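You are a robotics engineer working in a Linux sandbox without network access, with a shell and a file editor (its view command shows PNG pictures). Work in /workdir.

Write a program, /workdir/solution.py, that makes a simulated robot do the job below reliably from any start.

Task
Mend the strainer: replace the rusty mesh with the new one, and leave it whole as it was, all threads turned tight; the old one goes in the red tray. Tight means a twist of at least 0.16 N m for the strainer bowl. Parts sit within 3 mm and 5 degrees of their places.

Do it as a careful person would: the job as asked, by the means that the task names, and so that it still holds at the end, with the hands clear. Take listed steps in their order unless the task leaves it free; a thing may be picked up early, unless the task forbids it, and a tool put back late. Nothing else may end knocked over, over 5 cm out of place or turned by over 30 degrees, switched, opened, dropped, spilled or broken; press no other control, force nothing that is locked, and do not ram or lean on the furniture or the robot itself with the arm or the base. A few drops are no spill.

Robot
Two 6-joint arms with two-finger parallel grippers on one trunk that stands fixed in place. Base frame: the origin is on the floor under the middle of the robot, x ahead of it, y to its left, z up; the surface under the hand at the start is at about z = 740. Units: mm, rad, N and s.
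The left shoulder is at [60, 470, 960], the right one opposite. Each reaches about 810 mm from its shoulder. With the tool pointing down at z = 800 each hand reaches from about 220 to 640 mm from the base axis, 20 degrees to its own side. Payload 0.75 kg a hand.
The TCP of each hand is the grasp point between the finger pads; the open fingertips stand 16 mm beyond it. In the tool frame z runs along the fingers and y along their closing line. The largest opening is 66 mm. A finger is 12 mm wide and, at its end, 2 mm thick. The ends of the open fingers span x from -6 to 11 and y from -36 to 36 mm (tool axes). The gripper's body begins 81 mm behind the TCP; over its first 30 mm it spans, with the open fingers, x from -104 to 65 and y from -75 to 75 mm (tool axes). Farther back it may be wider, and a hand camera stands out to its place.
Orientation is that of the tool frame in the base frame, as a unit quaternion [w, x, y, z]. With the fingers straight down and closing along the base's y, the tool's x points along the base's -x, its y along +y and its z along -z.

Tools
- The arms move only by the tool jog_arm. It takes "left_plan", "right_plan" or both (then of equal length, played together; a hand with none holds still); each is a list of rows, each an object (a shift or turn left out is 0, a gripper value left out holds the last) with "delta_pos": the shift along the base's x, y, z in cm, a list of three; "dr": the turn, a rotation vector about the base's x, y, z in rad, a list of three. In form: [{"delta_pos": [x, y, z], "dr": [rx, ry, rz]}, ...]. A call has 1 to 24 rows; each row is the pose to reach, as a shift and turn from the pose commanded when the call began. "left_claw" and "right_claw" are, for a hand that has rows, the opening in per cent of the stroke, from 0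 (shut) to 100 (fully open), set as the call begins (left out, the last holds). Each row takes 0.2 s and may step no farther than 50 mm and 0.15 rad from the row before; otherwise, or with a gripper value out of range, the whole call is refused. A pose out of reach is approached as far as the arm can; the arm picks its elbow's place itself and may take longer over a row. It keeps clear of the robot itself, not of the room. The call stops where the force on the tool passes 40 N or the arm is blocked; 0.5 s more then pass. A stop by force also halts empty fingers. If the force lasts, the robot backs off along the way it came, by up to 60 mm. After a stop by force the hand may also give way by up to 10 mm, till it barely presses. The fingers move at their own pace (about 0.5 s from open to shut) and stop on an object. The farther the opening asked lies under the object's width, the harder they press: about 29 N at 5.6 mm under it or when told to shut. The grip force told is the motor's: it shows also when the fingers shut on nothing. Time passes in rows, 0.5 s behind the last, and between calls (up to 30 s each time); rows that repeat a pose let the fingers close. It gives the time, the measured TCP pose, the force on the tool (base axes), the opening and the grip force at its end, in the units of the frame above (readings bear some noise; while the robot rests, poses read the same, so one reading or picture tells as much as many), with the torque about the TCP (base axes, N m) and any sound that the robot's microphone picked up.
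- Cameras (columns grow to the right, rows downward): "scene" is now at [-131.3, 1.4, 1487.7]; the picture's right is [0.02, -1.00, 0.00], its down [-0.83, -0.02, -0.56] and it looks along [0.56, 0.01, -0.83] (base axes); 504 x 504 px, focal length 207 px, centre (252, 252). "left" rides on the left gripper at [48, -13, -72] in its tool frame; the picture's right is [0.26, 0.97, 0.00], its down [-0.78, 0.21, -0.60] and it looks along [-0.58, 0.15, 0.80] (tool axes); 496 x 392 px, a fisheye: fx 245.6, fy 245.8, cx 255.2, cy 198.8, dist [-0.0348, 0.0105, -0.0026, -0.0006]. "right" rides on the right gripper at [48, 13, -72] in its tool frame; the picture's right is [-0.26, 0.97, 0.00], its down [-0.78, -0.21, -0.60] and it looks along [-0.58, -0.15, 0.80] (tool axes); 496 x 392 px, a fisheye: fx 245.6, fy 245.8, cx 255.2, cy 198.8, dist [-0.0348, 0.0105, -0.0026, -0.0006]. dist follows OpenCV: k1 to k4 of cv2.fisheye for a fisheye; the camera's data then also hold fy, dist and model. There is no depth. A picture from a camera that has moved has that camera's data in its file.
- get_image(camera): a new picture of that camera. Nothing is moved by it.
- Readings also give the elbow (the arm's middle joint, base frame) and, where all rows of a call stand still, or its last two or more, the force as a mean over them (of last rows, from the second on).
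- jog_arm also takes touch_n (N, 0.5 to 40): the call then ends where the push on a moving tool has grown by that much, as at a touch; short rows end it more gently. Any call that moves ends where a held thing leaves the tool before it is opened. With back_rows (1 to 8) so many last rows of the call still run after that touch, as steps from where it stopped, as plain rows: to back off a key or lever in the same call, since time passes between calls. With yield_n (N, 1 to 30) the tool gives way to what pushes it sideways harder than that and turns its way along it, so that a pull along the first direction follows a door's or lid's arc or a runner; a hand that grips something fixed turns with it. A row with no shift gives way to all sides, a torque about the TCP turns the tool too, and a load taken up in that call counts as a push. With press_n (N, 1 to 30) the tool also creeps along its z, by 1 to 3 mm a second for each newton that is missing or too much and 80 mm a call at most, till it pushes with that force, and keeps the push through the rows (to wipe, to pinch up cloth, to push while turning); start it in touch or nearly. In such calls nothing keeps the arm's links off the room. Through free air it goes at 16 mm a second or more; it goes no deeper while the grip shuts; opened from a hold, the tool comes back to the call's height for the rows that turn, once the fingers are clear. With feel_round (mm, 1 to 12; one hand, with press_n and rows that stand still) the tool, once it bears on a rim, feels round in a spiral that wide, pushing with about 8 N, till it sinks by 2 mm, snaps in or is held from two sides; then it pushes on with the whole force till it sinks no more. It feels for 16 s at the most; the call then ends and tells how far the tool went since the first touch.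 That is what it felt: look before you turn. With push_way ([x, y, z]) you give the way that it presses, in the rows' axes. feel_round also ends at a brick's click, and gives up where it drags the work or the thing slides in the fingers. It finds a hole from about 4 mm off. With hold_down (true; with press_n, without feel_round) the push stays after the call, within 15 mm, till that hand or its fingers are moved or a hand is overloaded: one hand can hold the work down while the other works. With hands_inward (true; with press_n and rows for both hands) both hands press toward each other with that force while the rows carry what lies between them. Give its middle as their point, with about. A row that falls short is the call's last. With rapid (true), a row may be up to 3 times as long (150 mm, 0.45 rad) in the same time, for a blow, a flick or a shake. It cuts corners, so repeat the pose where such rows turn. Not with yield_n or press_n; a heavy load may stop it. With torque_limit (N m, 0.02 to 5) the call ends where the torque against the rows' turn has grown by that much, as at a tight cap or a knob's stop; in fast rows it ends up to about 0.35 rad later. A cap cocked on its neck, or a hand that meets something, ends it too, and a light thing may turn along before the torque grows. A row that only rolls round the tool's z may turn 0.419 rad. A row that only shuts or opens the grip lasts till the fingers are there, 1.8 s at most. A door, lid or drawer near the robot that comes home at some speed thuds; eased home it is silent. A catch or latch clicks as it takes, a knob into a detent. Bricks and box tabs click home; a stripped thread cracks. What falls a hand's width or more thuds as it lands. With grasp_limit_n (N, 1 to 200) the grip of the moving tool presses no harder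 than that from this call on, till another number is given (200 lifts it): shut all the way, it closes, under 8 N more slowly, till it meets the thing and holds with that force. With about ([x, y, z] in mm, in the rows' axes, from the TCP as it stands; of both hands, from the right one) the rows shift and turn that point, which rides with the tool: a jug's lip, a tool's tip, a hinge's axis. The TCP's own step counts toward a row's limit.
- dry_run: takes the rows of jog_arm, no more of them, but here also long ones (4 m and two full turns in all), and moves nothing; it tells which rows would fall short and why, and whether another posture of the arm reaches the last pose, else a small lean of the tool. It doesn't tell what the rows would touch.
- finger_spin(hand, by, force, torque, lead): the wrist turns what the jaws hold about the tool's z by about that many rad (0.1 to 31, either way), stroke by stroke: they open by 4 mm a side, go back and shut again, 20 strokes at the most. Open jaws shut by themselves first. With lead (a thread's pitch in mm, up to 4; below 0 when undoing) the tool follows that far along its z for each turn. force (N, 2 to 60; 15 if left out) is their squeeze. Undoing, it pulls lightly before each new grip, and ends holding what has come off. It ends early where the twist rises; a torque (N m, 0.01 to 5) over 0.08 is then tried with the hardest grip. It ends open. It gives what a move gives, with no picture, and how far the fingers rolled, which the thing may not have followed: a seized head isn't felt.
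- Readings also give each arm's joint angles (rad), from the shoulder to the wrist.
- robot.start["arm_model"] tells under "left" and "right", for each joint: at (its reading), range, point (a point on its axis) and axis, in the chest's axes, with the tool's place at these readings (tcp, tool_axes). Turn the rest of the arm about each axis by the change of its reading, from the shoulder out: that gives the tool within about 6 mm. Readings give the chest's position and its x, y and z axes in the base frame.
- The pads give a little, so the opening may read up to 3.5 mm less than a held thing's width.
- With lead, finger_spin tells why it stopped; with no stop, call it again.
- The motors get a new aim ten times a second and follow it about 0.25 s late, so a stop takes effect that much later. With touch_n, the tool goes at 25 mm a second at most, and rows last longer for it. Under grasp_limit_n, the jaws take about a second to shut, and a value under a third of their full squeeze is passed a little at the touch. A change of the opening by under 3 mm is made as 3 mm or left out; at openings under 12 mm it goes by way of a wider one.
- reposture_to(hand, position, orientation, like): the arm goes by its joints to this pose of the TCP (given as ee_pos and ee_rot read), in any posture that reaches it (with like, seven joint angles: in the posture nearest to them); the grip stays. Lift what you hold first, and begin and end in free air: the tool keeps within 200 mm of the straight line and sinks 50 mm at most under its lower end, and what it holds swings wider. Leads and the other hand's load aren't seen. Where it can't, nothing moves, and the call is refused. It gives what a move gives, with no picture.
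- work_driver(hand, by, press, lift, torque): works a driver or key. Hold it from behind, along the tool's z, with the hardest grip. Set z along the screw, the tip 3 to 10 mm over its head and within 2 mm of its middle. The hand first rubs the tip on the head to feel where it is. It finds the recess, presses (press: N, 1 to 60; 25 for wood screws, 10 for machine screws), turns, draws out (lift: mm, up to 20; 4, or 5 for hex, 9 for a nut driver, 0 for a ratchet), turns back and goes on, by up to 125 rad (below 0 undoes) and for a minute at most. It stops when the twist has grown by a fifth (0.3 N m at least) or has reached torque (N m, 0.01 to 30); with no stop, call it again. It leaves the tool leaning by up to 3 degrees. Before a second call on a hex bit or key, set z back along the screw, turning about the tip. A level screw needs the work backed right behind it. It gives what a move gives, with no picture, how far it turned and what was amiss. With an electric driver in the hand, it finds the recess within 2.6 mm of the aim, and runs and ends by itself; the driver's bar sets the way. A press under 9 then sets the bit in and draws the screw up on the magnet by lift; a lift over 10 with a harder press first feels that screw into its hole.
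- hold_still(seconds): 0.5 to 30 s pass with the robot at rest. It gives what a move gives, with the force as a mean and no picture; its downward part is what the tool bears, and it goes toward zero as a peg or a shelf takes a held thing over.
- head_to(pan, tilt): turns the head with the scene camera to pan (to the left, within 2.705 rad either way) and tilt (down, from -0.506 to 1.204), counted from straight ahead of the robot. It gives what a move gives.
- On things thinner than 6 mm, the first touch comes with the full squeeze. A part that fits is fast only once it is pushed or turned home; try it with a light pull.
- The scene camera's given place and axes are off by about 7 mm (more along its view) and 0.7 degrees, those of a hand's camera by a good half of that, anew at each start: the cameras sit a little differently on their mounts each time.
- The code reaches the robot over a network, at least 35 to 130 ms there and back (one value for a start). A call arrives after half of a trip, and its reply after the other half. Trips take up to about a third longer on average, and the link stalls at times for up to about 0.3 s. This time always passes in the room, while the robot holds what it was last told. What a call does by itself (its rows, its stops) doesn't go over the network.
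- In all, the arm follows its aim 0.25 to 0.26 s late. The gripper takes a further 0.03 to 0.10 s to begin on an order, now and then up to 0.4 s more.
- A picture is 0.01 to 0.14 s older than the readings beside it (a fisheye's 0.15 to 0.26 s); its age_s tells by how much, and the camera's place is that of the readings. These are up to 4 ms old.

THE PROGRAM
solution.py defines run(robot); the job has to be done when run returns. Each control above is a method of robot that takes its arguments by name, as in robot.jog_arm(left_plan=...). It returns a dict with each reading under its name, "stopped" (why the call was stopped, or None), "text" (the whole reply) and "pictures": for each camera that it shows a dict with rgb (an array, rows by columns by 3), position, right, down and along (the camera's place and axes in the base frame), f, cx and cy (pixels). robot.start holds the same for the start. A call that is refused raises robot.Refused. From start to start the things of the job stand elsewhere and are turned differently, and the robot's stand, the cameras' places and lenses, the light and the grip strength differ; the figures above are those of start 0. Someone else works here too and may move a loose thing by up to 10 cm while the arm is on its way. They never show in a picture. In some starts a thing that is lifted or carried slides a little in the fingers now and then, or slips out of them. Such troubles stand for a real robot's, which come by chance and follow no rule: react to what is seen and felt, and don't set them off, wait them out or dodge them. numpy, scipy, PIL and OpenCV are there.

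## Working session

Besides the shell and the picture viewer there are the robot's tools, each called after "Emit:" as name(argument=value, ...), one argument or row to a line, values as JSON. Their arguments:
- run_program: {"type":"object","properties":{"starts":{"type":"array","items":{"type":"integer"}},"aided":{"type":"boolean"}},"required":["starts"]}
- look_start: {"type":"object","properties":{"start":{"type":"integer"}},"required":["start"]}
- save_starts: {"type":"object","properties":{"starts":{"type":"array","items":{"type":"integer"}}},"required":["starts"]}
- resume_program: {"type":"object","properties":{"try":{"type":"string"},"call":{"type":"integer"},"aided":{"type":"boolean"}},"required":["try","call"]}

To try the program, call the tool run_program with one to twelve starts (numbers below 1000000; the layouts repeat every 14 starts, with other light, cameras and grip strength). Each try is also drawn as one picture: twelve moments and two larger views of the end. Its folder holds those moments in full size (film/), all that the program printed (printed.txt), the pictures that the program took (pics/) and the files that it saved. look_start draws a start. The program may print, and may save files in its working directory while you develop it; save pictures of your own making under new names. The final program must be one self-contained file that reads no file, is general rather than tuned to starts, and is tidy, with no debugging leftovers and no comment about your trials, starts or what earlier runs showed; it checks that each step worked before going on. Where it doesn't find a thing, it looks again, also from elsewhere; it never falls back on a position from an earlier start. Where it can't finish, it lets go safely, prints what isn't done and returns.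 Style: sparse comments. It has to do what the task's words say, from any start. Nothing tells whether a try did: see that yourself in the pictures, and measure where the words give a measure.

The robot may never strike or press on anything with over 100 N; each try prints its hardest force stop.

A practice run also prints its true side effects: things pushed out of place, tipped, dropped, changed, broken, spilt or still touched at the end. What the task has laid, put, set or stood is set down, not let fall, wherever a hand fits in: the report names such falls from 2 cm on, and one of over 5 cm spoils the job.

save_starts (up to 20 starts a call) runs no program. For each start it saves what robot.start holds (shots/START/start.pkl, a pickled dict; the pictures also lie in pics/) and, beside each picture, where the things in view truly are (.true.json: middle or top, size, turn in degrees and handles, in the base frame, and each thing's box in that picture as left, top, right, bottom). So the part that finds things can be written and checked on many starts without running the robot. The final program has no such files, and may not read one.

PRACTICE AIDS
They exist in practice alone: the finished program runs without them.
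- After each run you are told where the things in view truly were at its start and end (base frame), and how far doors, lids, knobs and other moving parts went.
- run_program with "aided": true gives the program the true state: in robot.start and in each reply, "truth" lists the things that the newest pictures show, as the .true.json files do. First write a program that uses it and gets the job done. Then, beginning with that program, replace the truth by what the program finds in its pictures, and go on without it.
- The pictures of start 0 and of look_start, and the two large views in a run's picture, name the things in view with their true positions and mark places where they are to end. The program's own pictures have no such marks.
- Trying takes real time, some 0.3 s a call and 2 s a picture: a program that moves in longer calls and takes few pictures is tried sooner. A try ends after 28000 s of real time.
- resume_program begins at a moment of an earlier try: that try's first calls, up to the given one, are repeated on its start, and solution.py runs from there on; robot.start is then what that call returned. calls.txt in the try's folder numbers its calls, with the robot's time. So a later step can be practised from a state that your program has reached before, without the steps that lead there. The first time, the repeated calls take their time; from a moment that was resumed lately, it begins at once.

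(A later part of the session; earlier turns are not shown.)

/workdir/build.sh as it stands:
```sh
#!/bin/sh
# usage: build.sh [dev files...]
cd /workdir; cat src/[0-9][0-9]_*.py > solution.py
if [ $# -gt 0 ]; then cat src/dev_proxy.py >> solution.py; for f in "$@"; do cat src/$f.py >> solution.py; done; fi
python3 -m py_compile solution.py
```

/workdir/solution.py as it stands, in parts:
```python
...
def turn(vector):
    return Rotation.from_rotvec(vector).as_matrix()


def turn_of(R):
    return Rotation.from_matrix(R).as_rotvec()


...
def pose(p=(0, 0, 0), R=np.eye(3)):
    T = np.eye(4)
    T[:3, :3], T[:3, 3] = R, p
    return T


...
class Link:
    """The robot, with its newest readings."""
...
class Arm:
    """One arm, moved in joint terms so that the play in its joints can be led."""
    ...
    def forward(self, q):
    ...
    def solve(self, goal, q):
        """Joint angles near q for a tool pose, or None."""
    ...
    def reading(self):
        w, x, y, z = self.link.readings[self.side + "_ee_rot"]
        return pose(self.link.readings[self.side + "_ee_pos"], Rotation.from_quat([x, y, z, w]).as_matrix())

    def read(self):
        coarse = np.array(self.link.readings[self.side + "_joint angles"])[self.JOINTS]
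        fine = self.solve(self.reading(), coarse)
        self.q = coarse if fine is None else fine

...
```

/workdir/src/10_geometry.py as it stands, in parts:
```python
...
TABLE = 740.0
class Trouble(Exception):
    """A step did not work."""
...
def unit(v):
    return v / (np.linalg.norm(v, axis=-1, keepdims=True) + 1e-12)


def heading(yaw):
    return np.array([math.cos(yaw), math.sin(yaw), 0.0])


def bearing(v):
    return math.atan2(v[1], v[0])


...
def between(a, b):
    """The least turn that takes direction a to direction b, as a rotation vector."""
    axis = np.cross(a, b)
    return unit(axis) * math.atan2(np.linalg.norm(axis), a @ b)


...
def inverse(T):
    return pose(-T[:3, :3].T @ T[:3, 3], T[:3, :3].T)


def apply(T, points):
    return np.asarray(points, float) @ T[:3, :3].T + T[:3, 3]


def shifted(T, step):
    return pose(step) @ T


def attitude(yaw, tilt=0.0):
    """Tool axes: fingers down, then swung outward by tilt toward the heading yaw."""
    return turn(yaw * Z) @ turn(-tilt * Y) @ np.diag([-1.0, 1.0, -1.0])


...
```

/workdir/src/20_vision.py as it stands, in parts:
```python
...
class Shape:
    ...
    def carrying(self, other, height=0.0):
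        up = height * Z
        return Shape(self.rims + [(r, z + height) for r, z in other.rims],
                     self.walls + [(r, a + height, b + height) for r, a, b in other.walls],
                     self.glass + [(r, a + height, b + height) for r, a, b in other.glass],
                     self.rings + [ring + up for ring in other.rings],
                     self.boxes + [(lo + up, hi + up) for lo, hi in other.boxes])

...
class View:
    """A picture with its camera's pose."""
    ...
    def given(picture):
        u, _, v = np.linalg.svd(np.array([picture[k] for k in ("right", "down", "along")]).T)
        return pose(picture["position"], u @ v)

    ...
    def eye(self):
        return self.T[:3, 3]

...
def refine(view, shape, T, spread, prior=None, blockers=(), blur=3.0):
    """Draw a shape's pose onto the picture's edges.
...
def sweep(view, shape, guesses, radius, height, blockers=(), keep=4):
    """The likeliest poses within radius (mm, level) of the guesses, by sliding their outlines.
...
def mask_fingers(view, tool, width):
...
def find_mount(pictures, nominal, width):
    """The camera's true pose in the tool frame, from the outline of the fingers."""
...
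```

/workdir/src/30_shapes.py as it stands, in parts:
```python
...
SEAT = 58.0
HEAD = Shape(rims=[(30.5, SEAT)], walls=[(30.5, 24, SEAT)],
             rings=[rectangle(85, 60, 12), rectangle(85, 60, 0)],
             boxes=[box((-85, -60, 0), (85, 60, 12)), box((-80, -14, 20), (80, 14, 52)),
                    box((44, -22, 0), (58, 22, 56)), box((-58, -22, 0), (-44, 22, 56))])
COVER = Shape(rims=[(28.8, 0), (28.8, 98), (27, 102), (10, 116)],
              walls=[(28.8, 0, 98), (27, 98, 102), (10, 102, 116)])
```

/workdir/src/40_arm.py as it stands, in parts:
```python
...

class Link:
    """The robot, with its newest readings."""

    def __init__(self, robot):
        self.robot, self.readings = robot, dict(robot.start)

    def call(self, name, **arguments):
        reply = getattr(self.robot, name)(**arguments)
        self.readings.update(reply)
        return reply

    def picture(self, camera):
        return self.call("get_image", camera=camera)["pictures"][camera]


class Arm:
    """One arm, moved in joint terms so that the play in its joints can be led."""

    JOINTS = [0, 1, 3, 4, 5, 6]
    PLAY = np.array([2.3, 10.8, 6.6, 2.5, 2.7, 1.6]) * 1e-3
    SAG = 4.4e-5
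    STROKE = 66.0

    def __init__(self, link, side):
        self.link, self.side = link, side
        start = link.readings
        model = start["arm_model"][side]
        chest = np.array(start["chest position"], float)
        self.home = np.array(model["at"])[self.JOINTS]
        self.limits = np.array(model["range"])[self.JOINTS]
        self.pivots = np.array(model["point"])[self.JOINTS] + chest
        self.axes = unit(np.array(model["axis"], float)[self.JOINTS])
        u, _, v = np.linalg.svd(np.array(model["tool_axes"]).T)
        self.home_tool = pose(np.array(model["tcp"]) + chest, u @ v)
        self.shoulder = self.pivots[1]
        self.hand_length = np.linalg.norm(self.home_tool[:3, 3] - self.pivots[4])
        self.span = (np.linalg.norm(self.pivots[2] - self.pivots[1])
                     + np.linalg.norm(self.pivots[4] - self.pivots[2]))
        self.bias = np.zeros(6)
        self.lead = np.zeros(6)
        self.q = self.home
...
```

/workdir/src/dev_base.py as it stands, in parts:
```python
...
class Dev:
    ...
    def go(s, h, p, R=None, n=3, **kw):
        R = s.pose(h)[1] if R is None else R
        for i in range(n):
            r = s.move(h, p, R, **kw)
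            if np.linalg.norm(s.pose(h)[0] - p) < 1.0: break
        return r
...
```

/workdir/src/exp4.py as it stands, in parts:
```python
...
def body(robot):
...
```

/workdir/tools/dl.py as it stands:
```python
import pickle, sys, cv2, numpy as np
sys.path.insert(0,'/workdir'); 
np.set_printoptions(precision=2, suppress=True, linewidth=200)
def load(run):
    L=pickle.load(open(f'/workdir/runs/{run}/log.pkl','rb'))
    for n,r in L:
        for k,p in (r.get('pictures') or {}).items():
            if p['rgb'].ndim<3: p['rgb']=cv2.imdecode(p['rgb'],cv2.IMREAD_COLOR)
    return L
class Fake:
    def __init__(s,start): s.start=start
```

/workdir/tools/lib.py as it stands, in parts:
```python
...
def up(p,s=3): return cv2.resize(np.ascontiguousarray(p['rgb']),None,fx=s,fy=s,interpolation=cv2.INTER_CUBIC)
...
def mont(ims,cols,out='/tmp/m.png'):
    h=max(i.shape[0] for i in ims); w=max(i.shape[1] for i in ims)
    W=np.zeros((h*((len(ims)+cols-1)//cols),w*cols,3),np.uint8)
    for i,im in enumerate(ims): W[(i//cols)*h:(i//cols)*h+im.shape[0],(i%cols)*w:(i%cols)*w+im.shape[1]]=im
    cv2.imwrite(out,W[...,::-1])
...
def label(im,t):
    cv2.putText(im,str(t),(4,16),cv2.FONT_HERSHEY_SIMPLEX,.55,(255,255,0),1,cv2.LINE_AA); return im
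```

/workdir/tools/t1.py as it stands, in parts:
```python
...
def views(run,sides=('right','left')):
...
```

View /tmp/m.png

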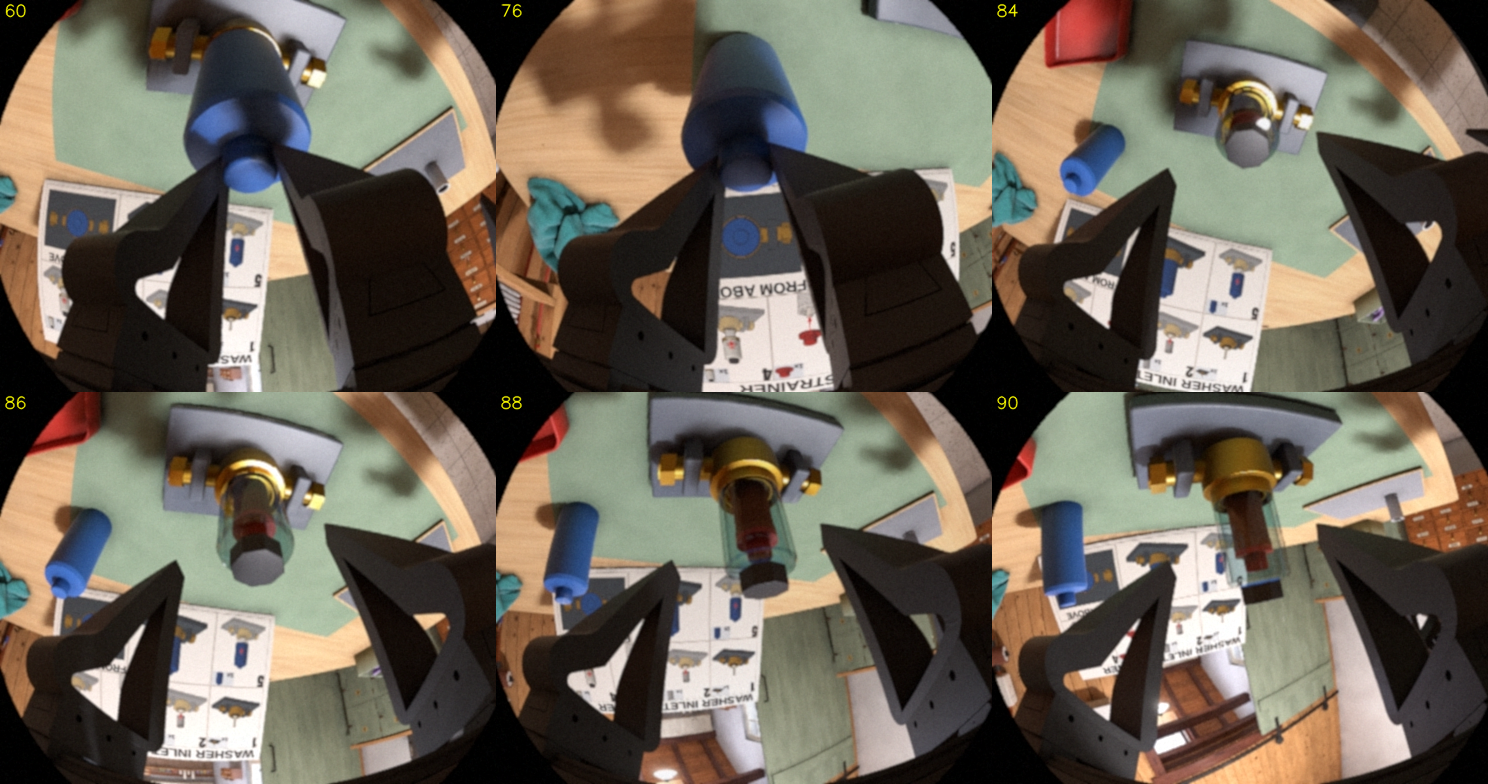

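```bash
cd /workdir && cat > /tmp/a.py <<'EOF'
import sys; sys.path.insert(0,'/workdir/tools')
from dl import *
from solution import *
from scipy.optimize import least_squares
for run in sys.argv[1:]:
  L=load(run)
  link=Link(Fake(L[0][1])); A=Arm(link,'right')
  cmd=pose(A.reading()[:3,3],np.diag([-1.,1,-1])); D=[]
  for n,r in L[1:]:
    if n=='get_image': continue
    kw=r['_call'][1]
    link.readings.update(r); A.read()
    if 'right_plan' not in kw: continue
    row=kw['right_plan'][-1]
    cmd=pose(cmd[:3,3]+10*np.array(row['delta_pos']),turn(row['dr'])@cmd[:3,:3])
    T,J=A.forward(A.q)
    tau=J.T@np.r_[np.array(r['right_ft_force'])/1000,r['right_moment']]
    if len(kw['right_plan'])==1: D.append((cmd,A.q,J,tau,T))
  def lead(x):
    return np.array([np.linalg.solve(J,np.r_[c[:3,3]+x[:3]-T[:3,3],turn_of(c[:3,:3]@turn(x[3:6]/1e3)@T[:3,:3].T)]) for c,q,J,tau,T in D])*1e3
  tau=np.array([d[3] for d in D]); lev=np.array([d[2][2] for d in D])/500
  def f(x): return (lead(x)-tau*x[6:12]-lev*np.r_[0,x[12],x[13],0,x[14],0]).ravel()
  x=least_squares(f,np.zeros(15)).x
  print(run,'off',x[:6],'mrad/Nm',x[6:12],'sag',x[12:],'rms',np.sqrt((f(x).reshape(-1,6)**2).mean(0)),'tau max',np.abs(tau).max(0))
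print(np.c_[tau,lead(x)-lev*np.r_[0,x[12],x[13],0,x[14],0]])
EOF
python3 /tmp/a.py 007_start1 007_start7 007_start10 007_start18
```

```text
007_start1 off [-0.58 -0.78  6.1  -3.45 -3.96 -0.05] mrad/Nm [ -3.56  -0.3   -1.93 -11.97   0.71 -11.3 ] sag [19.6  10.27 12.23] rms [ 2.77 12.51  3.75  3.34  3.38  4.07] tau max [0.96 3.19 4.9  0.38 3.54 0.12]
007_start7 off [-0.38 -0.87  6.04 -1.13 -1.18 -2.75] mrad/Nm [ -0.56   0.66  -1.96 -10.05   0.14   3.18] sag [ 22.74  12.56 -16.92] rms [ 2.71 12.8   6.6   3.21  4.98  3.19] tau max [1.52 3.31 5.87 0.33 5.46 0.1 ]
007_start10 off [ 0.34  1.32  7.95 -1.17 -4.06 -5.85] mrad/Nm [ -2.35  -2.69  -1.83 -19.59   0.01   6.58] sag [ 18.4   21.97 -34.29] rms [ 3.22 12.35  4.15  3.59  4.33  4.11] tau max [1.28 2.99 4.54 0.27 3.27 0.1 ]
007_start18 off [ 0.66  0.6   4.55 -2.14 -4.06 -1.02] mrad/Nm [-2.02 -3.33 -2.45 -2.83  1.4  17.38] sag [ 12.27  22.17 -15.15] rms [ 3.34 12.13  3.22  3.19  3.88  3.57] tau max [0.78 2.39 3.72 0.27 2.59 0.1 ]
[[ -0.12   0.86   3.5   -0.     1.99  -0.02   4.99  18.15 -16.76  -5.12  11.09   2.14]
 [ -0.2    0.92   3.62   0.04   2.1    0.05   2.23   8.88  -4.12  -1.39   0.73   2.95]
 [  0.     0.68   3.19   0.15   1.89   0.1   -3.27   9.61  -3.46  -1.52  -4.49  -5.09]
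 [  0.19  -1.25  -1.55  -0.05  -0.55  -0.06  -2.09  10.63   1.32   2.65   5.75   4.22]
 [  0.05  -1.79  -2.06  -0.03  -0.55  -0.03   2.91  15.02   6.52  -2.16  -3.66  -1.23]
 [  0.25  -0.     2.6   -0.07   1.26  -0.1   -1.79  14.45  -6.51   4.12   2.17  -8.28]
 [ -0.18   0.44  -1.86   0.02  -1.66   0.03   4.9  -12.65   9.47  -3.38  -0.45   5.74]
 [ -0.03   0.06  -3.57  -0.12  -2.14  -0.06   3.08 -14.16   9.33   1.02  -4.81  -3.69]
 [ -0.56  -1.74  -1.58  -0.17  -0.17   0.01   4.94  10.61   6.38  -4.72  -2.29   5.67]
 [  0.04  -0.25  -3.65   0.    -2.52  -0.04   3.93 -13.9    8.98  -2.45  -3.7    4.39]
 [ -0.75  -0.03  -3.72   0.19  -2.45  -0.03  -1.69 -13.99   6.52   5.21  -0.15  -2.03]
 [  0.78   0.73   2.89  -0.12   1.56  -0.01  -2.51  10.64  -9.45   1.81   7.43  -1.54]
 [ -0.08   0.25  -3.15  -0.08  -2.08  -0.    -4.33 -10.01   9.08   2.17  -1.55   1.58]
 [ -0.14   0.73   3.28  -0.01   1.76   0.02  -3.66  13.74  -6.61  -4.32   4.98   1.47]
 [  0.74  -0.3   -3.36  -0.18  -2.08   0.01   2.22 -10.68   7.37  -5.61  -3.97   2.3 ]
 [ -0.05   1.87   1.29   0.17   0.1   -0.    -2.67 -12.02  -4.06  -0.18  -1.34   0.9 ]
 [  0.29   1.13   3.63   0.05   2.05   0.01  -2.81  12.12  -7.23  -0.42   4.86  -7.8 ]
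 [  0.24  -0.04  -3.63   0.19  -2.59   0.02  -2.11 -12.85   6.24  -3.15  -0.78  -3.1 ]
 [ -0.24   2.39   0.97  -0.01  -0.64   0.02   4.29 -19.62  -3.52  -3.95  -1.98   0.99]
 [ -0.37   0.04  -3.32  -0.24  -2.4   -0.01  -2.47 -11.99   2.32   3.43   3.2   -1.81]
 [ -0.15   0.38  -3.2    0.02  -2.23  -0.01   2.22 -12.84   8.3   -1.64  -3.66   0.81]
 [ -0.38  -0.24  -3.57  -0.27  -2.03  -0.    -2.46 -13.     5.56   4.2   -4.71   1.68]
 [ -0.37  -1.49  -1.41  -0.05  -0.09   0.03   1.2   12.75   5.83   1.45  -6.73  -0.52]
 [  0.27   0.34   2.87  -0.01   1.49  -0.05  -3.41  11.38 -11.33   0.43   5.04  -4.29]
 [ -0.21  -0.29  -3.02  -0.01  -2.02   0.07   6.53  -6.14  10.49  -4.33  -1.39   2.35]
 [  0.2   -0.33  -2.9    0.03  -1.42  -0.04   3.91  -4.92  11.13  -2.01  -8.41   0.63]]
```

```bash
cd /workdir && cat > tools/t3.py <<'EOF'
import sys; sys.path.insert(0,'/workdir/tools')
from t1 import *
from scipy.optimize import least_squares
res=pickle.load(open('/tmp/res.pkl','rb'))
D=[]
for (run,s),R in res.items():
    L,out=views(run,(s,)); A,V,ok=out[s]
    D.append((A,R[0][3],[(v.q,inverse(v.T)@T,A.forward(v.q)[1][2]/500) for v,(q,T,sc,_) in zip(V,R)],s))
def resid(sh,x,A,T0,obs):
    r=[]
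    for q,C,lev in obs:
        qq=q+x[:6]+np.r_[0,sh[0],sh[1],sh[2],sh[2],0]*lev+np.r_[0,sh[3:5],0,sh[5],0]
        T=pose(x[6:9]+[0,0,sh[6]])@A.forward(qq)[0]@pose(sh[7:10],turn([0,sh[10],0]))@A.mount@C
        r.append(np.r_[apply(T,130*Z)-apply(T0,130*Z),turn_of(T[:3,:3]@T0[:3,:3].T)*[100,100,30]])
    return np.array(r)
for name,free,bs in (('none',[],3),('none8',[],8),('flex',[0,1,2],3),('flex+z',[0,1,2,6],3),('tool',[7,8,9,10],3),('flex+mean',range(6),3),('all',range(11),3)):
    free=list(free); sds=np.array([.05]*6+[8,3,3,3,.02])[free]; sd=np.array([.03]*6+[bs]*3); n=len(free)
    def un(y):
        sh=np.zeros(11); sh[free]=y[:n]; return sh,y[n:].reshape(-1,9)
    def f(y):
        sh,xs=un(y); return np.r_[np.concatenate([np.r_[resid(sh,x,*d[:3]).ravel(),x/sd] for x,d in zip(xs,D)]),y[:n]/sds]
    S=np.zeros((len(f(np.zeros(n+9*len(D)))),n+9*len(D))); S[:,:n]=1; i=0
    for k,d in enumerate(D): m=6*len(d[2])+9; S[i:i+m,n+9*k:n+9*k+9]=1; i+=m
    o=least_squares(f,np.zeros(n+9*len(D)),x_scale=np.r_[sds,np.tile(sd,len(D))],jac_sparsity=S,max_nfev=8); sh,xs=un(o.x)
    r=np.concatenate([resid(sh,x,*d[:3]) for x,d in zip(xs,D)])
    print(name,'cost %.0f'%o.cost,'rms',np.sqrt((r**2).mean(0)),np.round(o.x[:n]*np.where(sds<1,1000,1),1))
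    if name in('none8','all'): print(np.round(xs*([1000]*6+[1]*3),1))
EOF
time python3 tools/t3.py
```

```text
none cost 283 rms [0.95 1.18 1.02 1.16 1.23 0.5 ] []
none8 cost 225 rms [0.82 1.07 1.02 1.03 1.08 0.37] []
[[  4.4   6.1   7.4 -38.4 -52.4   8.7 -11.7   6.9   7.8]
 [  7.   15.2  20.2   2.2 -31.9 -47.3   0.8   3.4  20.6]
 [ -9.9  12.3   4.7  21.8  19.   19.2   2.9   0.8  11.8]
 [ 19.2  21.9  29.1 -67.4 -15.3  25.6   2.3  -2.4  19. ]
 [ -8.4   9.5  25.5  50.2  16.   11.   10.5  -4.2  16.8]
 [-12.7  17.2  27.5   8.5   7.5 -36.4   2.7  -3.5  19.5]
 [  4.7  15.4  -4.3 -12.6   1.9 -29.6  -0.5  -0.1   8.4]
 [-22.7  16.   22.9  62.9 -10.8 -17.    1.    2.5  19.4]]
flex cost 247 rms [0.92 1.08 0.98 1.03 1.08 0.5 ] [-14.5  47.1 -60.1]
flex+z cost 211 rms [0.82 1.02 1.01 1.   0.98 0.5 ] [ -3.9  27.5 -38.3  14. ]
tool cost 222 rms [0.89 1.03 1.08 0.86 0.97 0.5 ] [ 1.1  0.7 -0.3 10.1]
flex+mean cost 234 rms [0.9  1.05 1.   1.03 1.07 0.5 ] [-22.   62.  -73.1 -29.   54.5   6.6]
all cost 166 rms [0.68 0.83 0.99 0.82 0.84 0.51] [ -9.   22.6 -46.2  -6.3  33.9  -7.9  16.1   1.1   0.7   4.6   8.3]
[[ 18.8  -5.1  -3.4 -38.1 -49.6  11.7  -5.    1.5  -4.5]
 [  4.4  -7.1   8.2   2.4 -20.1 -49.9   0.5  -0.1   2.3]
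 [-12.1   2.7 -11.8  22.   23.7  20.3   3.3   2.   -1.7]
 [ 19.7   5.6  11.8 -67.3  -5.   23.    2.9  -3.8   2.4]
 [-22.4  -2.9   8.5  50.6  23.1  11.    5.8   0.6   1.8]
 [-13.1   3.    6.    8.6  20.5 -38.9   2.9  -4.7   3.2]
 [  4.6   4.9 -15.7 -12.    4.3 -28.5   1.5   1.4  -3.8]
 [-25.8  -3.3   8.6  63.3   0.3 -19.5   0.8  -0.6   2.6]]
real	0m10.079s
user	0m10.143s
sys	0m0.140s
```

```bash
cd /workdir && python3 - <<'EOF'
import re
s=open('src/40_arm.py').read()
a=s.index('class Link:'); 
new='''class Link:
    """The robot, with its newest readings."""

    def __init__(self, robot):
        self.robot, self.readings = robot, dict(robot.start)

    def call(self, name, **arguments):
        reply = getattr(self.robot, name)(**arguments)
        self.readings.update(reply)
        return reply

    def picture(self, camera):
        return self.call("get_image", camera=camera)["pictures"][camera]


class Arm:
    """One arm, moved in joint terms so that the play in its joints can be led."""

    JOINTS = [0, 1, 3, 4, 5, 6]
    PLAY = np.array([2.4, 11.3, 6.8, 2.6, 2.8, 1.7]) * 1e-3
    SAG = 4.4e-5
    STROKE = 66.0

    def __init__(self, link, side):
        self.link, self.side = link, side
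        start = link.readings
        model = start["arm_model"][side]
        chest = np.array(start["chest position"], float)
        self.home = np.array(model["at"])[self.JOINTS]
        self.limits = np.array(model["range"])[self.JOINTS]
        self.pivots = np.array(model["point"])[self.JOINTS] + chest
        self.axes = unit(np.array(model["axis"], float)[self.JOINTS])
        u, _, v = np.linalg.svd(np.array(model["tool_axes"]).T)
        self.home_tool = pose(np.array(model["tcp"]) + chest, u @ v)
        self.shoulder = self.pivots[1]
        self.hand_length = np.linalg.norm(self.home_tool[:3, 3] - self.pivots[4])
        self.span = (np.linalg.norm(self.pivots[2] - self.pivots[1])
                     + np.linalg.norm(self.pivots[4] - self.pivots[2]))
        self.bias, self.offset, self.lead = np.zeros(6), np.zeros(3), np.zeros(6)
        self.mount = inverse(self.reading()) @ View.given(start["pictures"][side])

    def forward(self, q):
        T, axes, pivots = np.eye(4), [], []
        for axis, pivot, R in zip(self.axes, self.pivots, turn(self.axes * (q - self.home)[:, None])):
            axes.append(T[:3, :3] @ axis)
            pivots.append(apply(T, pivot))
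            T = T @ pose(pivot - R @ pivot, R)
        T = T @ self.home_tool
        return T, np.r_[np.cross(axes, T[:3, 3] - np.array(pivots)).T, np.array(axes).T]

    def solve(self, goal, q):
        """Joint angles near q for a tool pose, or None."""
        scale = np.array([1, 1, 1, 200, 200, 200.0])
        for _ in range(30):
            T, J = self.forward(q)
            miss = np.r_[goal[:3, 3] - T[:3, 3], turn_of(goal[:3, :3] @ T[:3, :3].T)] * scale
            if np.abs(miss).max() < 0.02:
                return q
            J = J * scale[:, None]
            step = np.linalg.solve(J.T @ J + 4 * np.eye(6), J.T @ miss)
            q = q + step / max(1, np.abs(step).max() / 0.4)
        return None

    def reading(self):
        w, x, y, z = self.link.readings[self.side + "_ee_rot"]
        return pose(self.link.readings[self.side + "_ee_pos"], Rotation.from_quat([x, y, z, w]).as_matrix())

    @property
    def q(self):
        coarse = np.array(self.link.readings[self.side + "_joint angles"])[self.JOINTS]
        fine = self.solve(self.reading(), coarse)
        return coarse if fine is None else fine

    def tool_at(self, q):
        return shifted(self.forward(q + self.bias)[0], self.offset)

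    @property
    def tool(self):
        return self.tool_at(self.q)

    @property
    def width(self):
        return self.link.readings[self.side + "_grip_width"]

    def outward(self, p):
        return bearing(p - self.shoulder)

    def slack(self, T):
        """How much farther the wrist could be from the shoulder."""
        wrist = T[:3, 3] - self.hand_length * T[:3, 2] - self.offset
        return self.span - np.linalg.norm(wrist - self.shoulder)

    def calibrate(self, sightings):
        """Fit the joints' errors to sightings (joint readings, pose in the camera) of one upright thing."""
        spread = np.array([0.015, 0.02, 0.025, 0.045, 0.03, 0.03, 6, 6, 12, 1e3, 1e3])
        weights = np.array([1, 1, 1, 100, 100])
        x = np.zeros(11)
        for _ in range(4):
            rows, misses = [np.diag(1 / spread)], [-x / spread]
            for q, seen in sightings:
                T, J = self.forward(q + x[:6])
                thing = T @ self.mount @ seen
                point, axis = apply(thing, 100 * Z), thing[:3, 2]
                row = np.zeros((5, 11))
                row[:3, :6] = J[:3] + np.cross(J[3:].T, point - T[:3, 3]).T
                row[3:, :6] = np.cross(J[3:].T, axis).T[:2]
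                row[:3, 6:9], row[:2, 9:] = np.eye(3), -np.eye(2)
                rows.append(row * weights[:, None])
                misses.append(np.r_[np.r_[x[9:], TABLE + 100] - point - x[6:9], -axis[:2]] * weights)
            x += np.linalg.lstsq(np.concatenate(rows), np.concatenate(misses), rcond=None)[0]
        self.bias, self.offset = x[:6], x[6:9]
        return np.abs(misses[1:]).max()

    def route(self, goals, step=30.0, start=None):
        """Joint readings along straight lines through the goals, or None if out of reach."""
        q = (self.q if start is None else start) + self.bias
        T, path = self.forward(q)[0], []
        for goal in goals:
            goal = shifted(goal, -self.offset)
            shift, twist = goal[:3, 3] - T[:3, 3], turn_of(goal[:3, :3] @ T[:3, :3].T)
            n = max(1, math.ceil(np.linalg.norm(shift) / step), math.ceil(np.linalg.norm(twist) / 0.1))
            for k in range(1, n + 1):
                q = self.solve(pose(T[:3, 3] + shift * k / n, turn(twist * k / n) @ T[:3, :3]), q)
                if q is None or np.any(q - self.bias < self.limits[:, 0]) or np.any(q - self.bias > self.limits[:, 1]):
                    return None
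                path.append(q - self.bias)
            T = goal
        return path

    def command(self, q, lead):
        """The pose to ask for so that the joints rest at q."""
        sag = self.SAG * self.forward(q)[1][2, 1]
        return self.forward(q + lead + np.array([0, sag, 0, 0, 0, 0]))[0]

    def follow(self, path, rest=2, **options):
        """Run through joint readings; each joint is led by its play in the way it has to go."""
        q, lead = self.q, self.lead
        still = np.abs(np.array(path) - q).max(0) < 7e-4
        path = [np.where(still, q, goal) for goal in path]
        last = path[-1] - (path[-2] if len(path) > 1 else q)
        if rest and np.abs(last).max() > 0.02:
            path[-1:] = [path[-1] - 0.35 * last, path[-1] - 0.08 * last, path[-1]]
        asked = [self.command(q, lead)]
        for goal in path:
            way = np.clip((goal - q) / 3e-4, -1, 1)
            new = lead + np.abs(way) * (np.sign(way) * self.PLAY - lead)
            if len(asked) == 1 and np.abs(new - lead).max() > 0.006:
                asked.append(self.command(q, new))
            q, lead = goal, new
            asked.append(self.command(q, lead))
        rows = [asked[0]]
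        for T in asked[1:] + asked[-1:] * rest:
            last = rows[-1]
            shift, twist = T[:3, 3] - last[:3, 3], turn_of(T[:3, :3] @ last[:3, :3].T)
            n = max(1, math.ceil(np.linalg.norm(shift) / 48), math.ceil(np.linalg.norm(twist) / 0.14))
            rows += [pose(last[:3, 3] + shift * k / n, turn(twist * k / n) @ last[:3, :3]) for k in range(1, n + 1)]
        for first in range(0, len(rows) - 1, 24):
            base = rows[first]
            plan = [{"delta_pos": ((T[:3, 3] - base[:3, 3]) / 10).tolist(),
                     "dr": turn_of(T[:3, :3] @ base[:3, :3].T).tolist()} for T in rows[first + 1:first + 25]]
            reply = self.link.call("jog_arm", **{self.side + "_plan": plan}, **options)
            if reply["stopped"]:
                self.lead = np.zeros(6)
                return reply["stopped"]
        self.lead = lead
        return None

    def move(self, *goals, step=30.0, **options):
        path = self.route(goals, step)
        if path is None:
            raise Trouble(f"the {self.side} arm cannot reach {np.round(goals[-1][:3, 3])}")
        return self.follow(path, **options)

    def miss(self, goal, point=(0, 0, 0)):
        return apply(goal, point) - apply(self.tool, point)

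    def settle_at(self, goal, within=0.6, point=(0, 0, 0), tries=4, step=12.0):
        """Move until a point of the tool frame rests where the goal has it."""
        for _ in range(tries):
            askew = np.linalg.norm(turn_of(goal[:3, :3] @ self.tool[:3, :3].T))
            if np.linalg.norm(self.miss(goal, point)) <= within and askew < 0.012:
                break
            if self.move(goal, step=step):
                break

    def grip(self, width, force=200, rows=2):
        claw = float(np.clip(100 * width / self.STROKE, 0, 100))
        self.link.call("jog_arm", **{self.side + "_plan": [{}] * rows, self.side + "_claw": claw},
                       grasp_limit_n=force)
        return self.width

    def look(self):
        view = View(self.link.picture(self.side), self.tool @ self.mount)
        mask_fingers(view, self.tool, self.width)
        return view
'''
open('src/40_arm.py','w').write(s[:a]+new)
EOF
cat > src/dev_proxy.py <<'EOF'


# ======== dev only ========
import pickle, time, traceback
np.set_printoptions(precision=1, suppress=True, linewidth=200)
REPLAY = None
class Proxy:
    def __init__(s, robot):
        s._r = robot; s.start = robot.start; s.Refused = robot.Refused; s.truth = {}; s.old = []
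        if REPLAY:
            old = pickle.load(open(f'/workdir/runs/{REPLAY[0]}/log.pkl', 'rb'))[:REPLAY[1] + 1]
            for n, r in old:
                for p in r.get('pictures', {}).values(): p['rgb'] = cv2.imdecode(p['rgb'], cv2.IMREAD_COLOR)
            s.start = old[0][1]; s.old = old[1:]
        s.log = [('start', s.start)]
        s._note(s.start)
    def _note(s, r):
        for t in r.get('truth') or []: s.truth[t['name']] = t
    def __getattr__(s, name):
        f = getattr(s._r, name)
        def g(**kw):
            if s.old:
                n, r = s.old.pop(0); assert n == name, (len(s.log), n, name)
                if not s.old: print('--- live from here ---')
            else: r = f(**kw); r['_call'] = (name, kw)
            s._note(r); s.log.append((name, r)); return r
        return g
    def save(s):
        out = []
        for n, r in s.log:
            r = dict(r); r['pictures'] = {k: {**p, 'rgb': cv2.imencode('.png', np.asarray(p['rgb']))[1]} for k, p in (r.get('pictures') or {}).items()}
            out.append((n, r))
        pickle.dump(out, open('log.pkl', 'wb'))
    def at(s, name): return np.array(s.truth[name]['centre'])
    def say(s, *a): print(f'[{len(s.log) - 1}]', *a)
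def run(robot):
    robot = Proxy(robot)
    try: body(robot)
    finally: robot.save()
EOF
python3 - <<'EOF'
import sys; sys.path.insert(0,'/workdir/tools')
from lib import *
L=load('005_start0')
ims=[]
for i,(x0,y0) in ((84,(180,40)),(86,(175,45)),(88,(180,35)),(90,(180,35))):
    p=L[i][1]['pictures']['right']; ims.append(up({'rgb':p['rgb'][y0:y0+180,x0:x0+135]},3))
mont(ims,4)
EOF
```

```text
(no output)
```

View /tmp/m.png

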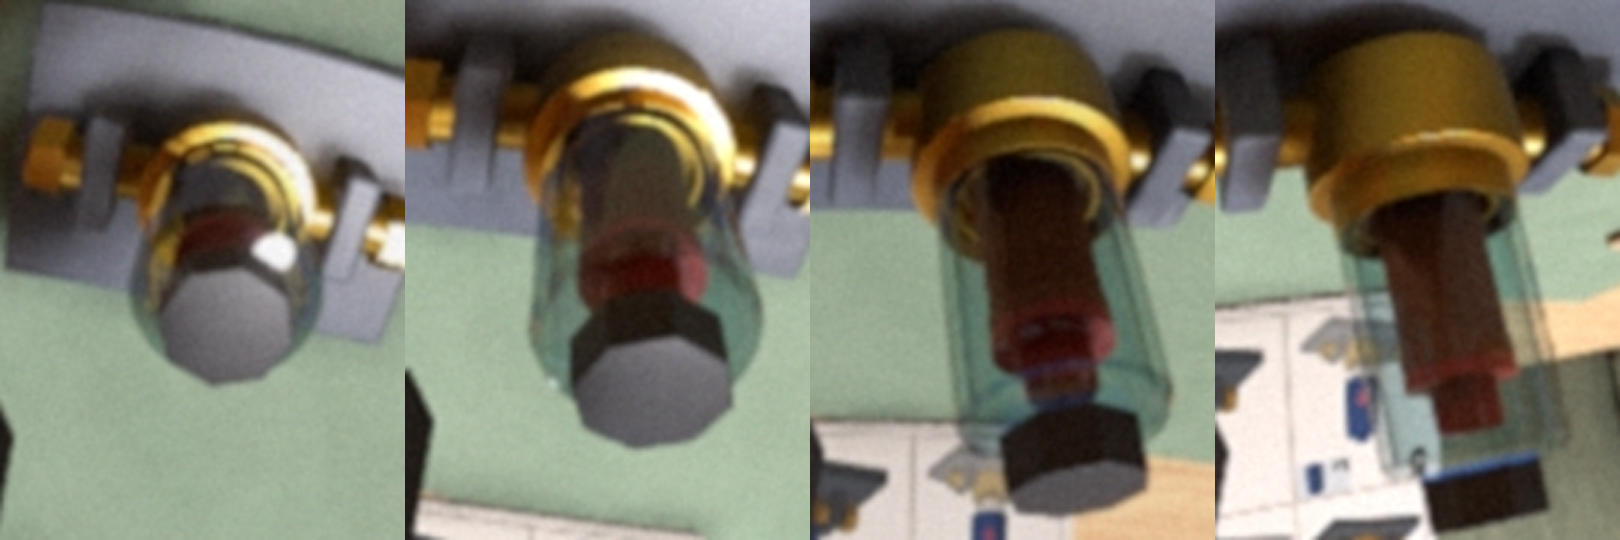

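```bash
cd /workdir && cat > src/exp5.py <<'EOF'

WHOLE = HEAD.carrying(COVER, SEAT)
def find(view, shape, T, radius=25, height=60, spread=(.06, .06, .06, 15, 15, 12), blockers=()):
    c = sweep(view, shape, [shifted(T, dz * Z) for dz in ((-10, 0, 10) if radius > 12 else (0,))], radius, height, blockers)
    f = max((refine(view, shape, G, spread, blockers=blockers, blur=5) for G in c), key=lambda f: f.score)
    return refine(view, shape, f.T, spread, blockers=blockers, blur=2)
def body(robot):
    link = Link(robot); L, R = Arm(link, 'left'), Arm(link, 'right')
    h = robot.truth['strainer head']; H = pose([*h['centre'][:2], TABLE], turn(math.radians(h['yaw']) * Z))
    y0 = R.outward(H[:3, 3]); top = apply(H, 174 * Z)
    yl = L.outward(top)
    L.move(pose(top - 190 * heading(yl) - 30 * Z, attitude(yl, .5)))
    pics = []
    for dy, t, back, up in [(0, .1, 130, 20), (.9, .2, 70, 40), (-.9, .2, 70, 40), (0, .3, 40, 35)]:
        G = pose(top - back * heading(y0 + dy) + up * Z, attitude(y0 + dy, t))
        R.move(G); robot.say('miss', R.miss(G))
        pics.append((R.q, link.picture('right')))
    R.mount, ok = find_mount([p for q, p in pics], R.mount, R.width)
    S = []
    for q, p in pics:
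        v = View(p, R.tool_at(q) @ R.mount); mask_fingers(v, R.tool_at(q), R.width)
        f = find(v, WHOLE, H, 30, 100); S.append((q, inverse(v.T) @ f.T)); robot.say(f.p, round(f.score, 2))
    robot.say('cal', R.calibrate(S), R.bias * 1e3, R.offset)
    H = R.tool_at(S[-1][0]) @ R.mount @ S[-1][1]; robot.say('H', H[:3, 3], H[:3, 2] * 100)
    def tool_on(H, z, tilt, point):
        A = turn(between(Z, H[:3, 2])) @ attitude(y0, tilt)
        return pose(apply(H, z * Z) - A @ point, A)
    def settle(G, **kw):
        e = []
        for k in range(4):
            R.move(G, **kw); e.append(R.miss(G))
            if np.linalg.norm(e[-1]) < .6: break
        robot.say('settle', *e)
    G = tool_on(H, 174 - 11, .3, [3, 0, 14])
    R.grip(45); settle(shifted(G, 25 * Z)); H = find(R.look(), WHOLE, H, 8, 100).T; robot.say('H', H[:3, 3], H[:3, 2] * 100)
    G = tool_on(H, 174 - 11, .3, [3, 0, 14]); settle(G, step=10)
    robot.say('grip', R.grip(0), R.miss(G)); R.look()
    held = inverse(R.tool) @ H @ pose(SEAT * Z)
    for dz in (30, 65, 110):
        R.move(shifted(G, dz * H[:3, 2]), step=8); robot.say('lift', R.miss(shifted(G, dz * H[:3, 2])), link.readings['right_ft_force'])
    link.picture('left'); robot.say(robot.truth['strainer head'], robot.truth['strainer cover'])
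    spot = np.array([580, -250, TABLE]); y2 = R.outward(spot)
    D = pose(spot, turn((y2 - y0) * Z) @ turn(between(H[:3, 2], Z)) @ H[:3, :3]) @ inverse(held)
    R.move(shifted(D, 168 * Z), shifted(D, 20 * Z)); R.look()
    for dz in (8, 5, 2, -1, -4, -7):
        R.move(shifted(D, dz * Z), step=6); m = R.miss(shifted(D, dz * Z)); robot.say('down', dz, m, link.readings['right_ft_force'])
        if m[2] < -2: break
    R.grip(45); R.move(shifted(R.tool, 40 * Z)); R.look(); robot.say(robot.truth['strainer cover'])
    R.grip(66)
    G = tool_on(H, 128, 0, [0, 0, 0])
    R.move(shifted(R.tool, 80 * Z), shifted(G, 60 * Z)); settle(shifted(G, 45 * Z))
    f = find(R.look(), HEAD, H, 8, 30); H = f.T; robot.say('H', H[:3, 3], H[:3, 2] * 100, f.score)
    G = tool_on(H, 128, 0, [0, 0, 0]); settle(G, step=10); R.look()
    robot.say('grip', R.grip(0), R.miss(G)); R.look(); link.picture('left'); robot.say(robot.truth['strainer head'], robot.truth['strainer bowl'])
    for k in range(3):
        r = link.call('finger_spin', hand='right', by=-3.14, force=25, lead=-2); robot.say(r['text'], R.miss(G))
        link.picture('left'); robot.say(robot.truth['strainer head'], robot.truth['strainer bowl'])
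    R.look()
EOF
./build.sh exp5
```

```text
(no output)
```

Emit:
run_program(
  starts=[0],
  aided=true,
)

```text
start 0: the program ran to its end; ended at 233 s after 57 calls; force stops 0; side effects: none; picture: runs/008_start0/film.png
truly, at the start (base frame, mm): strainer head middle [438.0, -96.0, 799.0], turned -75.0 degrees; new mesh middle [422.0, 277.0, 774.0], turned 112.0 degrees; strainer cover middle [438.0, -96.0, 856.0], turned -75.0 degrees; scrap top [426.0, -339.0, 744.0], turned -69.0 degrees; strainer board middle [460.0, 268.0, 744.0], turned -100.0 degrees; red tray middle [426.0, -339.0, 755.0], turned -69.0 degrees
truly, at the end (base frame, mm): strainer head middle [434.0, -96.0, 799.0], turned -73.0 degrees; new mesh middle [422.0, 277.0, 774.0], turned 112.0 degrees; mesh keeper middle [434.0, -96.0, 859.0], turned -73.0 degrees; strainer bowl middle [434.0, -96.0, 847.0], turned 43.0 degrees; strainer cover middle [576.0, -250.0, 798.0], turned -96.0 degrees; rusty mesh middle [434.0, -96.0, 824.0], turned -74.0 degrees; scrap top [426.0, -339.0, 744.0], turned -69.0 degrees; red tray middle [426.0, -339.0, 755.0], turned -69.0 degrees; strainer board middle [460.0, 268.0, 744.0], turned -100.0 degrees; leaflet middle [798.0, -93.0, 873.0], turned -78.0 degrees
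, 'tilt': 0, 'foot_top_z': [740.0, 859.0]} {'name': 'strainer bowl', 'centre': [434.0, -96.0, 845.0], 'size': [50.0, 50.0, 93.0], 'yaw': 40.0, 'tilt': 0, 'foot_top_z': [799.0, 892.0]}
[53] clock: 167.1
left_ee_pos: [331.8, 62.4, 882.6]
left_ee_rot: [0.216, 0.456, 0.855, -0.119]
left_ft_force: [-0.8, 0.5, -0.9]
left_mean force: [-0.58, 0.34, -0.67]
left_moment: [-0.15, -0.22, -0.06]
left_grip_width: 66.0
left_finger_force: 0.0
left_joint angles: [0.981, 0.307, 0.0, 1.866, 0.01, 0.471, -0.007]
left_elbow: [142.0, 348.0, 1228.0]
right_ee_pos: [433.8, -101.7, 843.9]
right_ee_rot: [0.009, 0.99, 0.137, 0.017]
right_ft_force: [1.2, 2.6, 0.5]
right_mean force: [2.25, 2.03, 0.12]
right_moment: [-0.05, 0.09, 0.0]
right_grip_width: 66.0
right_finger_force: 0.0
right_joint angles: [0.791, 0.709, 0.0, 1.222, -0.038, 1.194, -2.613]
right_elbow: [229.0, -299.0, 1149.0]
chest position: [-0.2, -0.1, 960.0]
chest axes: [[1.0, 0.0, 0.0], [0.0, 1.0, 0.0], [0.0, 0.0, 1.0]]
head pan, tilt: [0.019, 0.976]
fingers rolled: -3.142
strokes: 2 [ 1.6  1.3 23.3]
[54] {'name': 'strainer head', 'centre': [434.0, -96.0, 799.0], 'size': [170.0, 120.0, 119.0], 'yaw': -73.0, 'tilt': 0, 'foot_top_z': [740.0, 859.0]} {'name': 'strainer bowl', 'centre': [434.0, -96.0, 846.0], 'size': [50.0, 50.0, 93.0], 'yaw': -139.0, 'tilt': 0, 'foot_top_z': [800.0, 893.0]}
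[55] clock: 232.4
left_ee_pos: [331.8, 62.4, 882.6]
left_ee_rot: [0.216, 0.456, 0.855, -0.119]
left_ft_force: [-1.2, 0.4, -0.6]
left_mean force: [-0.89, 0.41, -0.63]
left_moment: [-0.18, -0.21, -0.06]
left_grip_width: 66.0
left_finger_force: 0.1
left_joint angles: [0.981, 0.307, 0.0, 1.866, 0.01, 0.471, -0.007]
left_elbow: [142.0, 348.0, 1228.0]
right_ee_pos: [435.5, -101.4, 833.5]
right_ee_rot: [0.005, 0.994, 0.109, 0.018]
right_ft_force: [3.2, 4.2, 0.9]
right_mean force: [3.42, 3.59, 0.23]
right_moment: [-0.12, 0.12, 0.01]
right_grip_width: 65.6
right_finger_force: 0.0
right_joint angles: [0.789, 0.724, 0.0, 1.229, -0.035, 1.166, -2.559]
right_elbow: [232.1, -297.1, 1144.9]
chest position: [-0.2, -0.1, 960.0]
chest axes: [[1.0, 0.0, 0.0], [0.0, 1.0, 0.0], [0.0, 0.0, 1.0]]
head pan, tilt: [0.019, 0.976]
fingers rolled: -3.142
strokes: 3 [ 0.   1.2 33.6]
[56] {'name': 'strainer head', 'centre': [434.0, -96.0, 799.0], 'size': [170.0, 120.0, 119.0], 'yaw': -73.0, 'tilt': 0, 'foot_top_z': [740.0, 859.0]} {'name': 'strainer bowl', 'centre': [434.0, -96.0, 847.0], 'size': [50.0, 50.0, 93.0], 'yaw': 43.0, 'tilt': 0, 'foot_top_z': [801.0, 894.0]}
```

```bash
cd /workdir && grep -v '^left_\|^chest\|^head pan' runs/008_start0/printed.txt | cut -c1-330 | head -60; tail -12 runs/008_start0/calls.txt
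```

```text
[2] miss [0.5 0.6 1.2]
[4] miss [ 1.2 -0.2 -1. ]
[6] miss [-2.1  0.2 -0. ]
[8] miss [ 1.5 -0.2  2.5]
[9] [ 440.3 -103.   731.8] 0.71
[9] [ 434.3 -100.1  734.7] 0.7
[9] [ 443.  -110.2  737.4] 0.71
[9] [ 440.3 -105.1  733.5] 0.71
[9] cal 1.8931300244502884 [  0.   21.4   3.   12.  -47.9   3.7] [-0.   0.  14.1]
[9] H [446.5 -93.1 739.7] [ -1.1   0.1 100. ]
[14] settle [ 0.5  0.5 -2. ] [-0.1  0.2  0.7] [ 0.1 -0.6 -0.4] [-0.6 -0.1 -0. ]
[15] H [444.8 -94.1 740. ] [ -0.1   0.6 100. ]
[19] settle [ 0.1 -0.5 -1.9] [-0.1 -0.8 -1.7] [-0.2 -0.8 -1.5] [-0.2 -0.8 -1.5]
[20] grip 20.4 [-0.9 -1.2 -3.5]
[22] lift [ 4.4  1.2 13.4] [0.9, 1.8, -7.9]
[23] lift [ 1.3 -0.5  1.7] [-0.5, 2.2, -7.2]
[24] lift [-4.4  2.4 -3. ] [3.9, 4.1, -5.3]
[25] {'name': 'strainer head', 'centre': [434.0, -96.0, 799.0], 'size': [170.0, 120.0, 119.0], 'yaw': -73.0, 'tilt': 0, 'foot_top_z': [740.0, 859.0]} {'name': 'strainer cover', 'centre': [441.0, -100.0, 966.0], 'size': [58.0, 58.0, 116.0], 'yaw': -74.0, 'tilt': 2, 'foot_top_z': [907.0, 1025.0]}
[28] down 8 [ 0.4 -1.4  0.2] [0.8, 0.3, 4.0]
[29] down 5 [ 0.9 -1.3 -0.3] [-13.3, -4.6, -0.6]
[30] down 2 [ 0.2 -0.4  1.3] [4.6, 2.4, 5.3]
[31] down -1 [-0.8 -0.9 -1.1] [3.4, 1.9, 4.6]
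[32] down -4 [-1.  -1.7 -4.1] [-5.5, -1.4, 4.8]
[35] {'name': 'strainer cover', 'centre': [576.0, -250.0, 798.0], 'size': [58.0, 58.0, 116.0], 'yaw': -96.0, 'tilt': 0, 'foot_top_z': [740.0, 856.0]}
[41] settle [-0.6  1.2 -0.6] [ 0.6 -0.5  0.2] [ 0.7 -0.2  0.2] [-0.1 -0.3  0.2]
[42] H [440.1 -94.6 741.3] [ -1.7   0.1 100. ] 0.5981673523603285
[46] settle [-0.9  0.6 -0. ] [0.2 0.7 1.3] [ 1.2 -0.1  2.6] [-0.2 -0.8  0.4]
[48] grip 48.8 [-0.8  0.5 -0.2]
[50] {'name': 'strainer head', 'centre': [434.0, -96.0, 799.0], 'size': [170.0, 120.0, 119.0], 'yaw': -73.0, 'tilt': 0, 'foot_top_z': [740.0, 859.0]} {'name': 'strainer bowl', 'centre': [434.0, -96.0, 845.0], 'size': [50.0, 50.0, 93.0], 'yaw': -73.0, 'tilt': 0, 'foot_top_z': [798.0, 891.0]}
[51] clock: 147.2
right_ee_pos: [438.2, -100.6, 844.8]
right_ee_rot: [0.01, 0.99, 0.139, 0.019]
right_ft_force: [2.1, 2.0, 0.4]
right_mean force: [1.78, 1.74, 0.1]
right_moment: [-0.12, 0.11, -0.02]
right_grip_width: 65.8
right_finger_force: 0.1
right_joint angles: [0.789, 0.721, 0.0, 1.197, -0.042, 1.206, -2.618]
right_elbow: [231.1, -298.1, 1146.0]
fingers rolled: -1.955
strokes: 5 [-2.8  0.2 22.4]
[52] {'name': 'strainer head', 'centre': [434.0, -96.0, 799.0], 'size': [170.0, 120.0, 119.0], 'yaw': -73.0, 'tilt': 0, 'foot_top_z': [740.0, 859.0]} {'name': 'strainer bowl', 'centre': [434.0, -96.0, 845.0], 'size': [50.0, 50.0, 93.0], 'yaw': 40.0, 'tilt': 0, 'foot_top_z': [799.0, 892.0]}
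[53] clock: 167.1
right_ee_pos: [433.8, -101.7, 843.9]
right_ee_rot: [0.009, 0.99, 0.137, 0.017]
right_ft_force: [1.2, 2.6, 0.5]
right_mean force: [2.25, 2.03, 0.12]
right_moment: [-0.05, 0.09, 0.0]
right_grip_width: 66.0
right_finger_force: 0.0
right_joint angles: [0.791, 0.709, 0.0, 1.222, -0.038, 1.194, -2.613]
right_elbow: [229.0, -299.0, 1149.0]
fingers rolled: -3.142
strokes: 2 [ 1.6  1.3 23.3]
[54] {'name': 'strainer head', 'centre': [434.0, -96.0, 799.0], 'size': [170.0, 120.0, 119.0], 'yaw': -73.0, 'tilt': 0, 'foot_top_z': [740.0, 859.0]} {'name': 'strainer bowl', 'centre': [434.0, -96.0, 846.0], 'size': [50.0, 50.0, 93.0], 'yaw': -139.0, 'tilt': 0, 'foot_top_z': [800.0, 893.0]}
[55] clock: 232.4
right_ee_pos: [435.5, -101.4, 833.5]
right_ee_rot: [0.005, 0.994, 0.109, 0.018]
right_ft_force: [3.2, 4.2, 0.9]
right_mean force: [3.42, 3.59, 0.23]
46 74.0 s jog_arm
47 74.0 s get_image
48 75.2 s jog_arm
49 75.2 s get_image
50 75.3 s get_image
51 147.2 s finger_spin
52 147.3 s get_image
53 167.1 s finger_spin
54 167.1 s get_image
55 232.4 s finger_spin
56 232.5 s get_image
57 232.5 s get_image
```

```bash
cd /workdir && python3 - <<'EOF'
import sys; sys.path.insert(0,'/workdir/tools')
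from dl import *
from lib import mont,label
L=load('008_start0')
for i in (51,53,55): print(L[i][1]['stopped'], [ (k,v) for k,v in L[i][1].items() if not k.startswith(('left','right','chest','head','text','truth','_'))])
for i in range(16,33):
    r=L[i][1]
    if 'clock' in r: print(i,r['right_ee_pos'],r['right_ft_force'],r['right_moment'],r['right_grip_width'],r['right_finger_force'],r['stopped'],[k for k in r if 'sound' in k])
print(L[0][1]['arm_model']['right']['range'])
ims=[]
for i in (21,25,27,47,49,50,56,57):
    for k,p in L[i][1]['pictures'].items(): ims.append(label(p['rgb'].copy(),i))
mont(ims,4)
EOF
```

```text
None [('stopped', None), ('clock', 147.2), ('fingers rolled', -1.955), ('strokes', 5), ('pictures', {})]
None [('stopped', None), ('clock', 167.1), ('fingers rolled', -3.142), ('strokes', 2), ('pictures', {})]
None [('stopped', None), ('clock', 232.4), ('fingers rolled', -3.142), ('strokes', 3), ('pictures', {})]
16 [439.9, -99.9, 914.8] [1.7, 2.5, 5.4] [-0.22, 0.16, 0.02] 44.8 0.0 None []
17 [440.1, -99.7, 914.7] [-10.1, -9.6, 2.0] [0.09, -0.16, 0.05] 45.0 0.0 None []
18 [440.2, -99.7, 914.5] [1.5, 2.4, 12.6] [-0.07, 0.44, 0.03] 45.0 0.1 None []
19 [440.2, -99.7, 914.5] [-0.9, 0.6, 11.4] [0.06, 0.14, 0.13] 45.0 0.0 None []
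20 [440.9, -99.3, 916.4] [2.8, 3.7, 14.4] [-0.18, 0.33, -0.01] 20.4 28.9 None []
22 [435.3, -101.9, 929.7] [0.9, 1.8, -7.9] [0.23, -0.13, 0.01] 20.4 28.7 None []
23 [437.6, -100.8, 976.4] [-0.5, 2.2, -7.2] [0.14, -0.03, 0.02] 20.4 29.0 None []
24 [442.5, -104.3, 1026.0] [3.9, 4.1, -5.3] [0.19, -0.13, 0.01] 20.4 28.7 None []
26 [575.2, -255.2, 883.7] [1.4, -1.1, 3.9] [-0.03, 0.23, 0.02] 20.4 29.5 None []
28 [574.9, -252.6, 866.7] [0.8, 0.3, 4.0] [0.02, 0.21, -0.01] 20.4 28.9 None []
29 [574.4, -252.7, 864.2] [-13.3, -4.6, -0.6] [0.03, -0.24, 0.0] 20.4 28.6 None []
30 [575.2, -253.5, 859.6] [4.6, 2.4, 5.3] [-0.23, 0.33, -0.02] 20.4 29.0 None []
31 [576.2, -252.9, 859.0] [3.4, 1.9, 4.6] [-0.18, 0.27, -0.01] 20.4 29.1 None []
32 [576.5, -252.2, 858.9] [-5.5, -1.4, 4.8] [0.26, -0.21, -0.03] 20.4 29.8 None []
[[-3.05433, 3.05433], [-1.81514, 1.22173], [0.0, 0.0], [0.03491, 3.10669], [-3.05433, 3.05433], [-1.8326, 2.19911], [-3.05433, 3.05433]]
```

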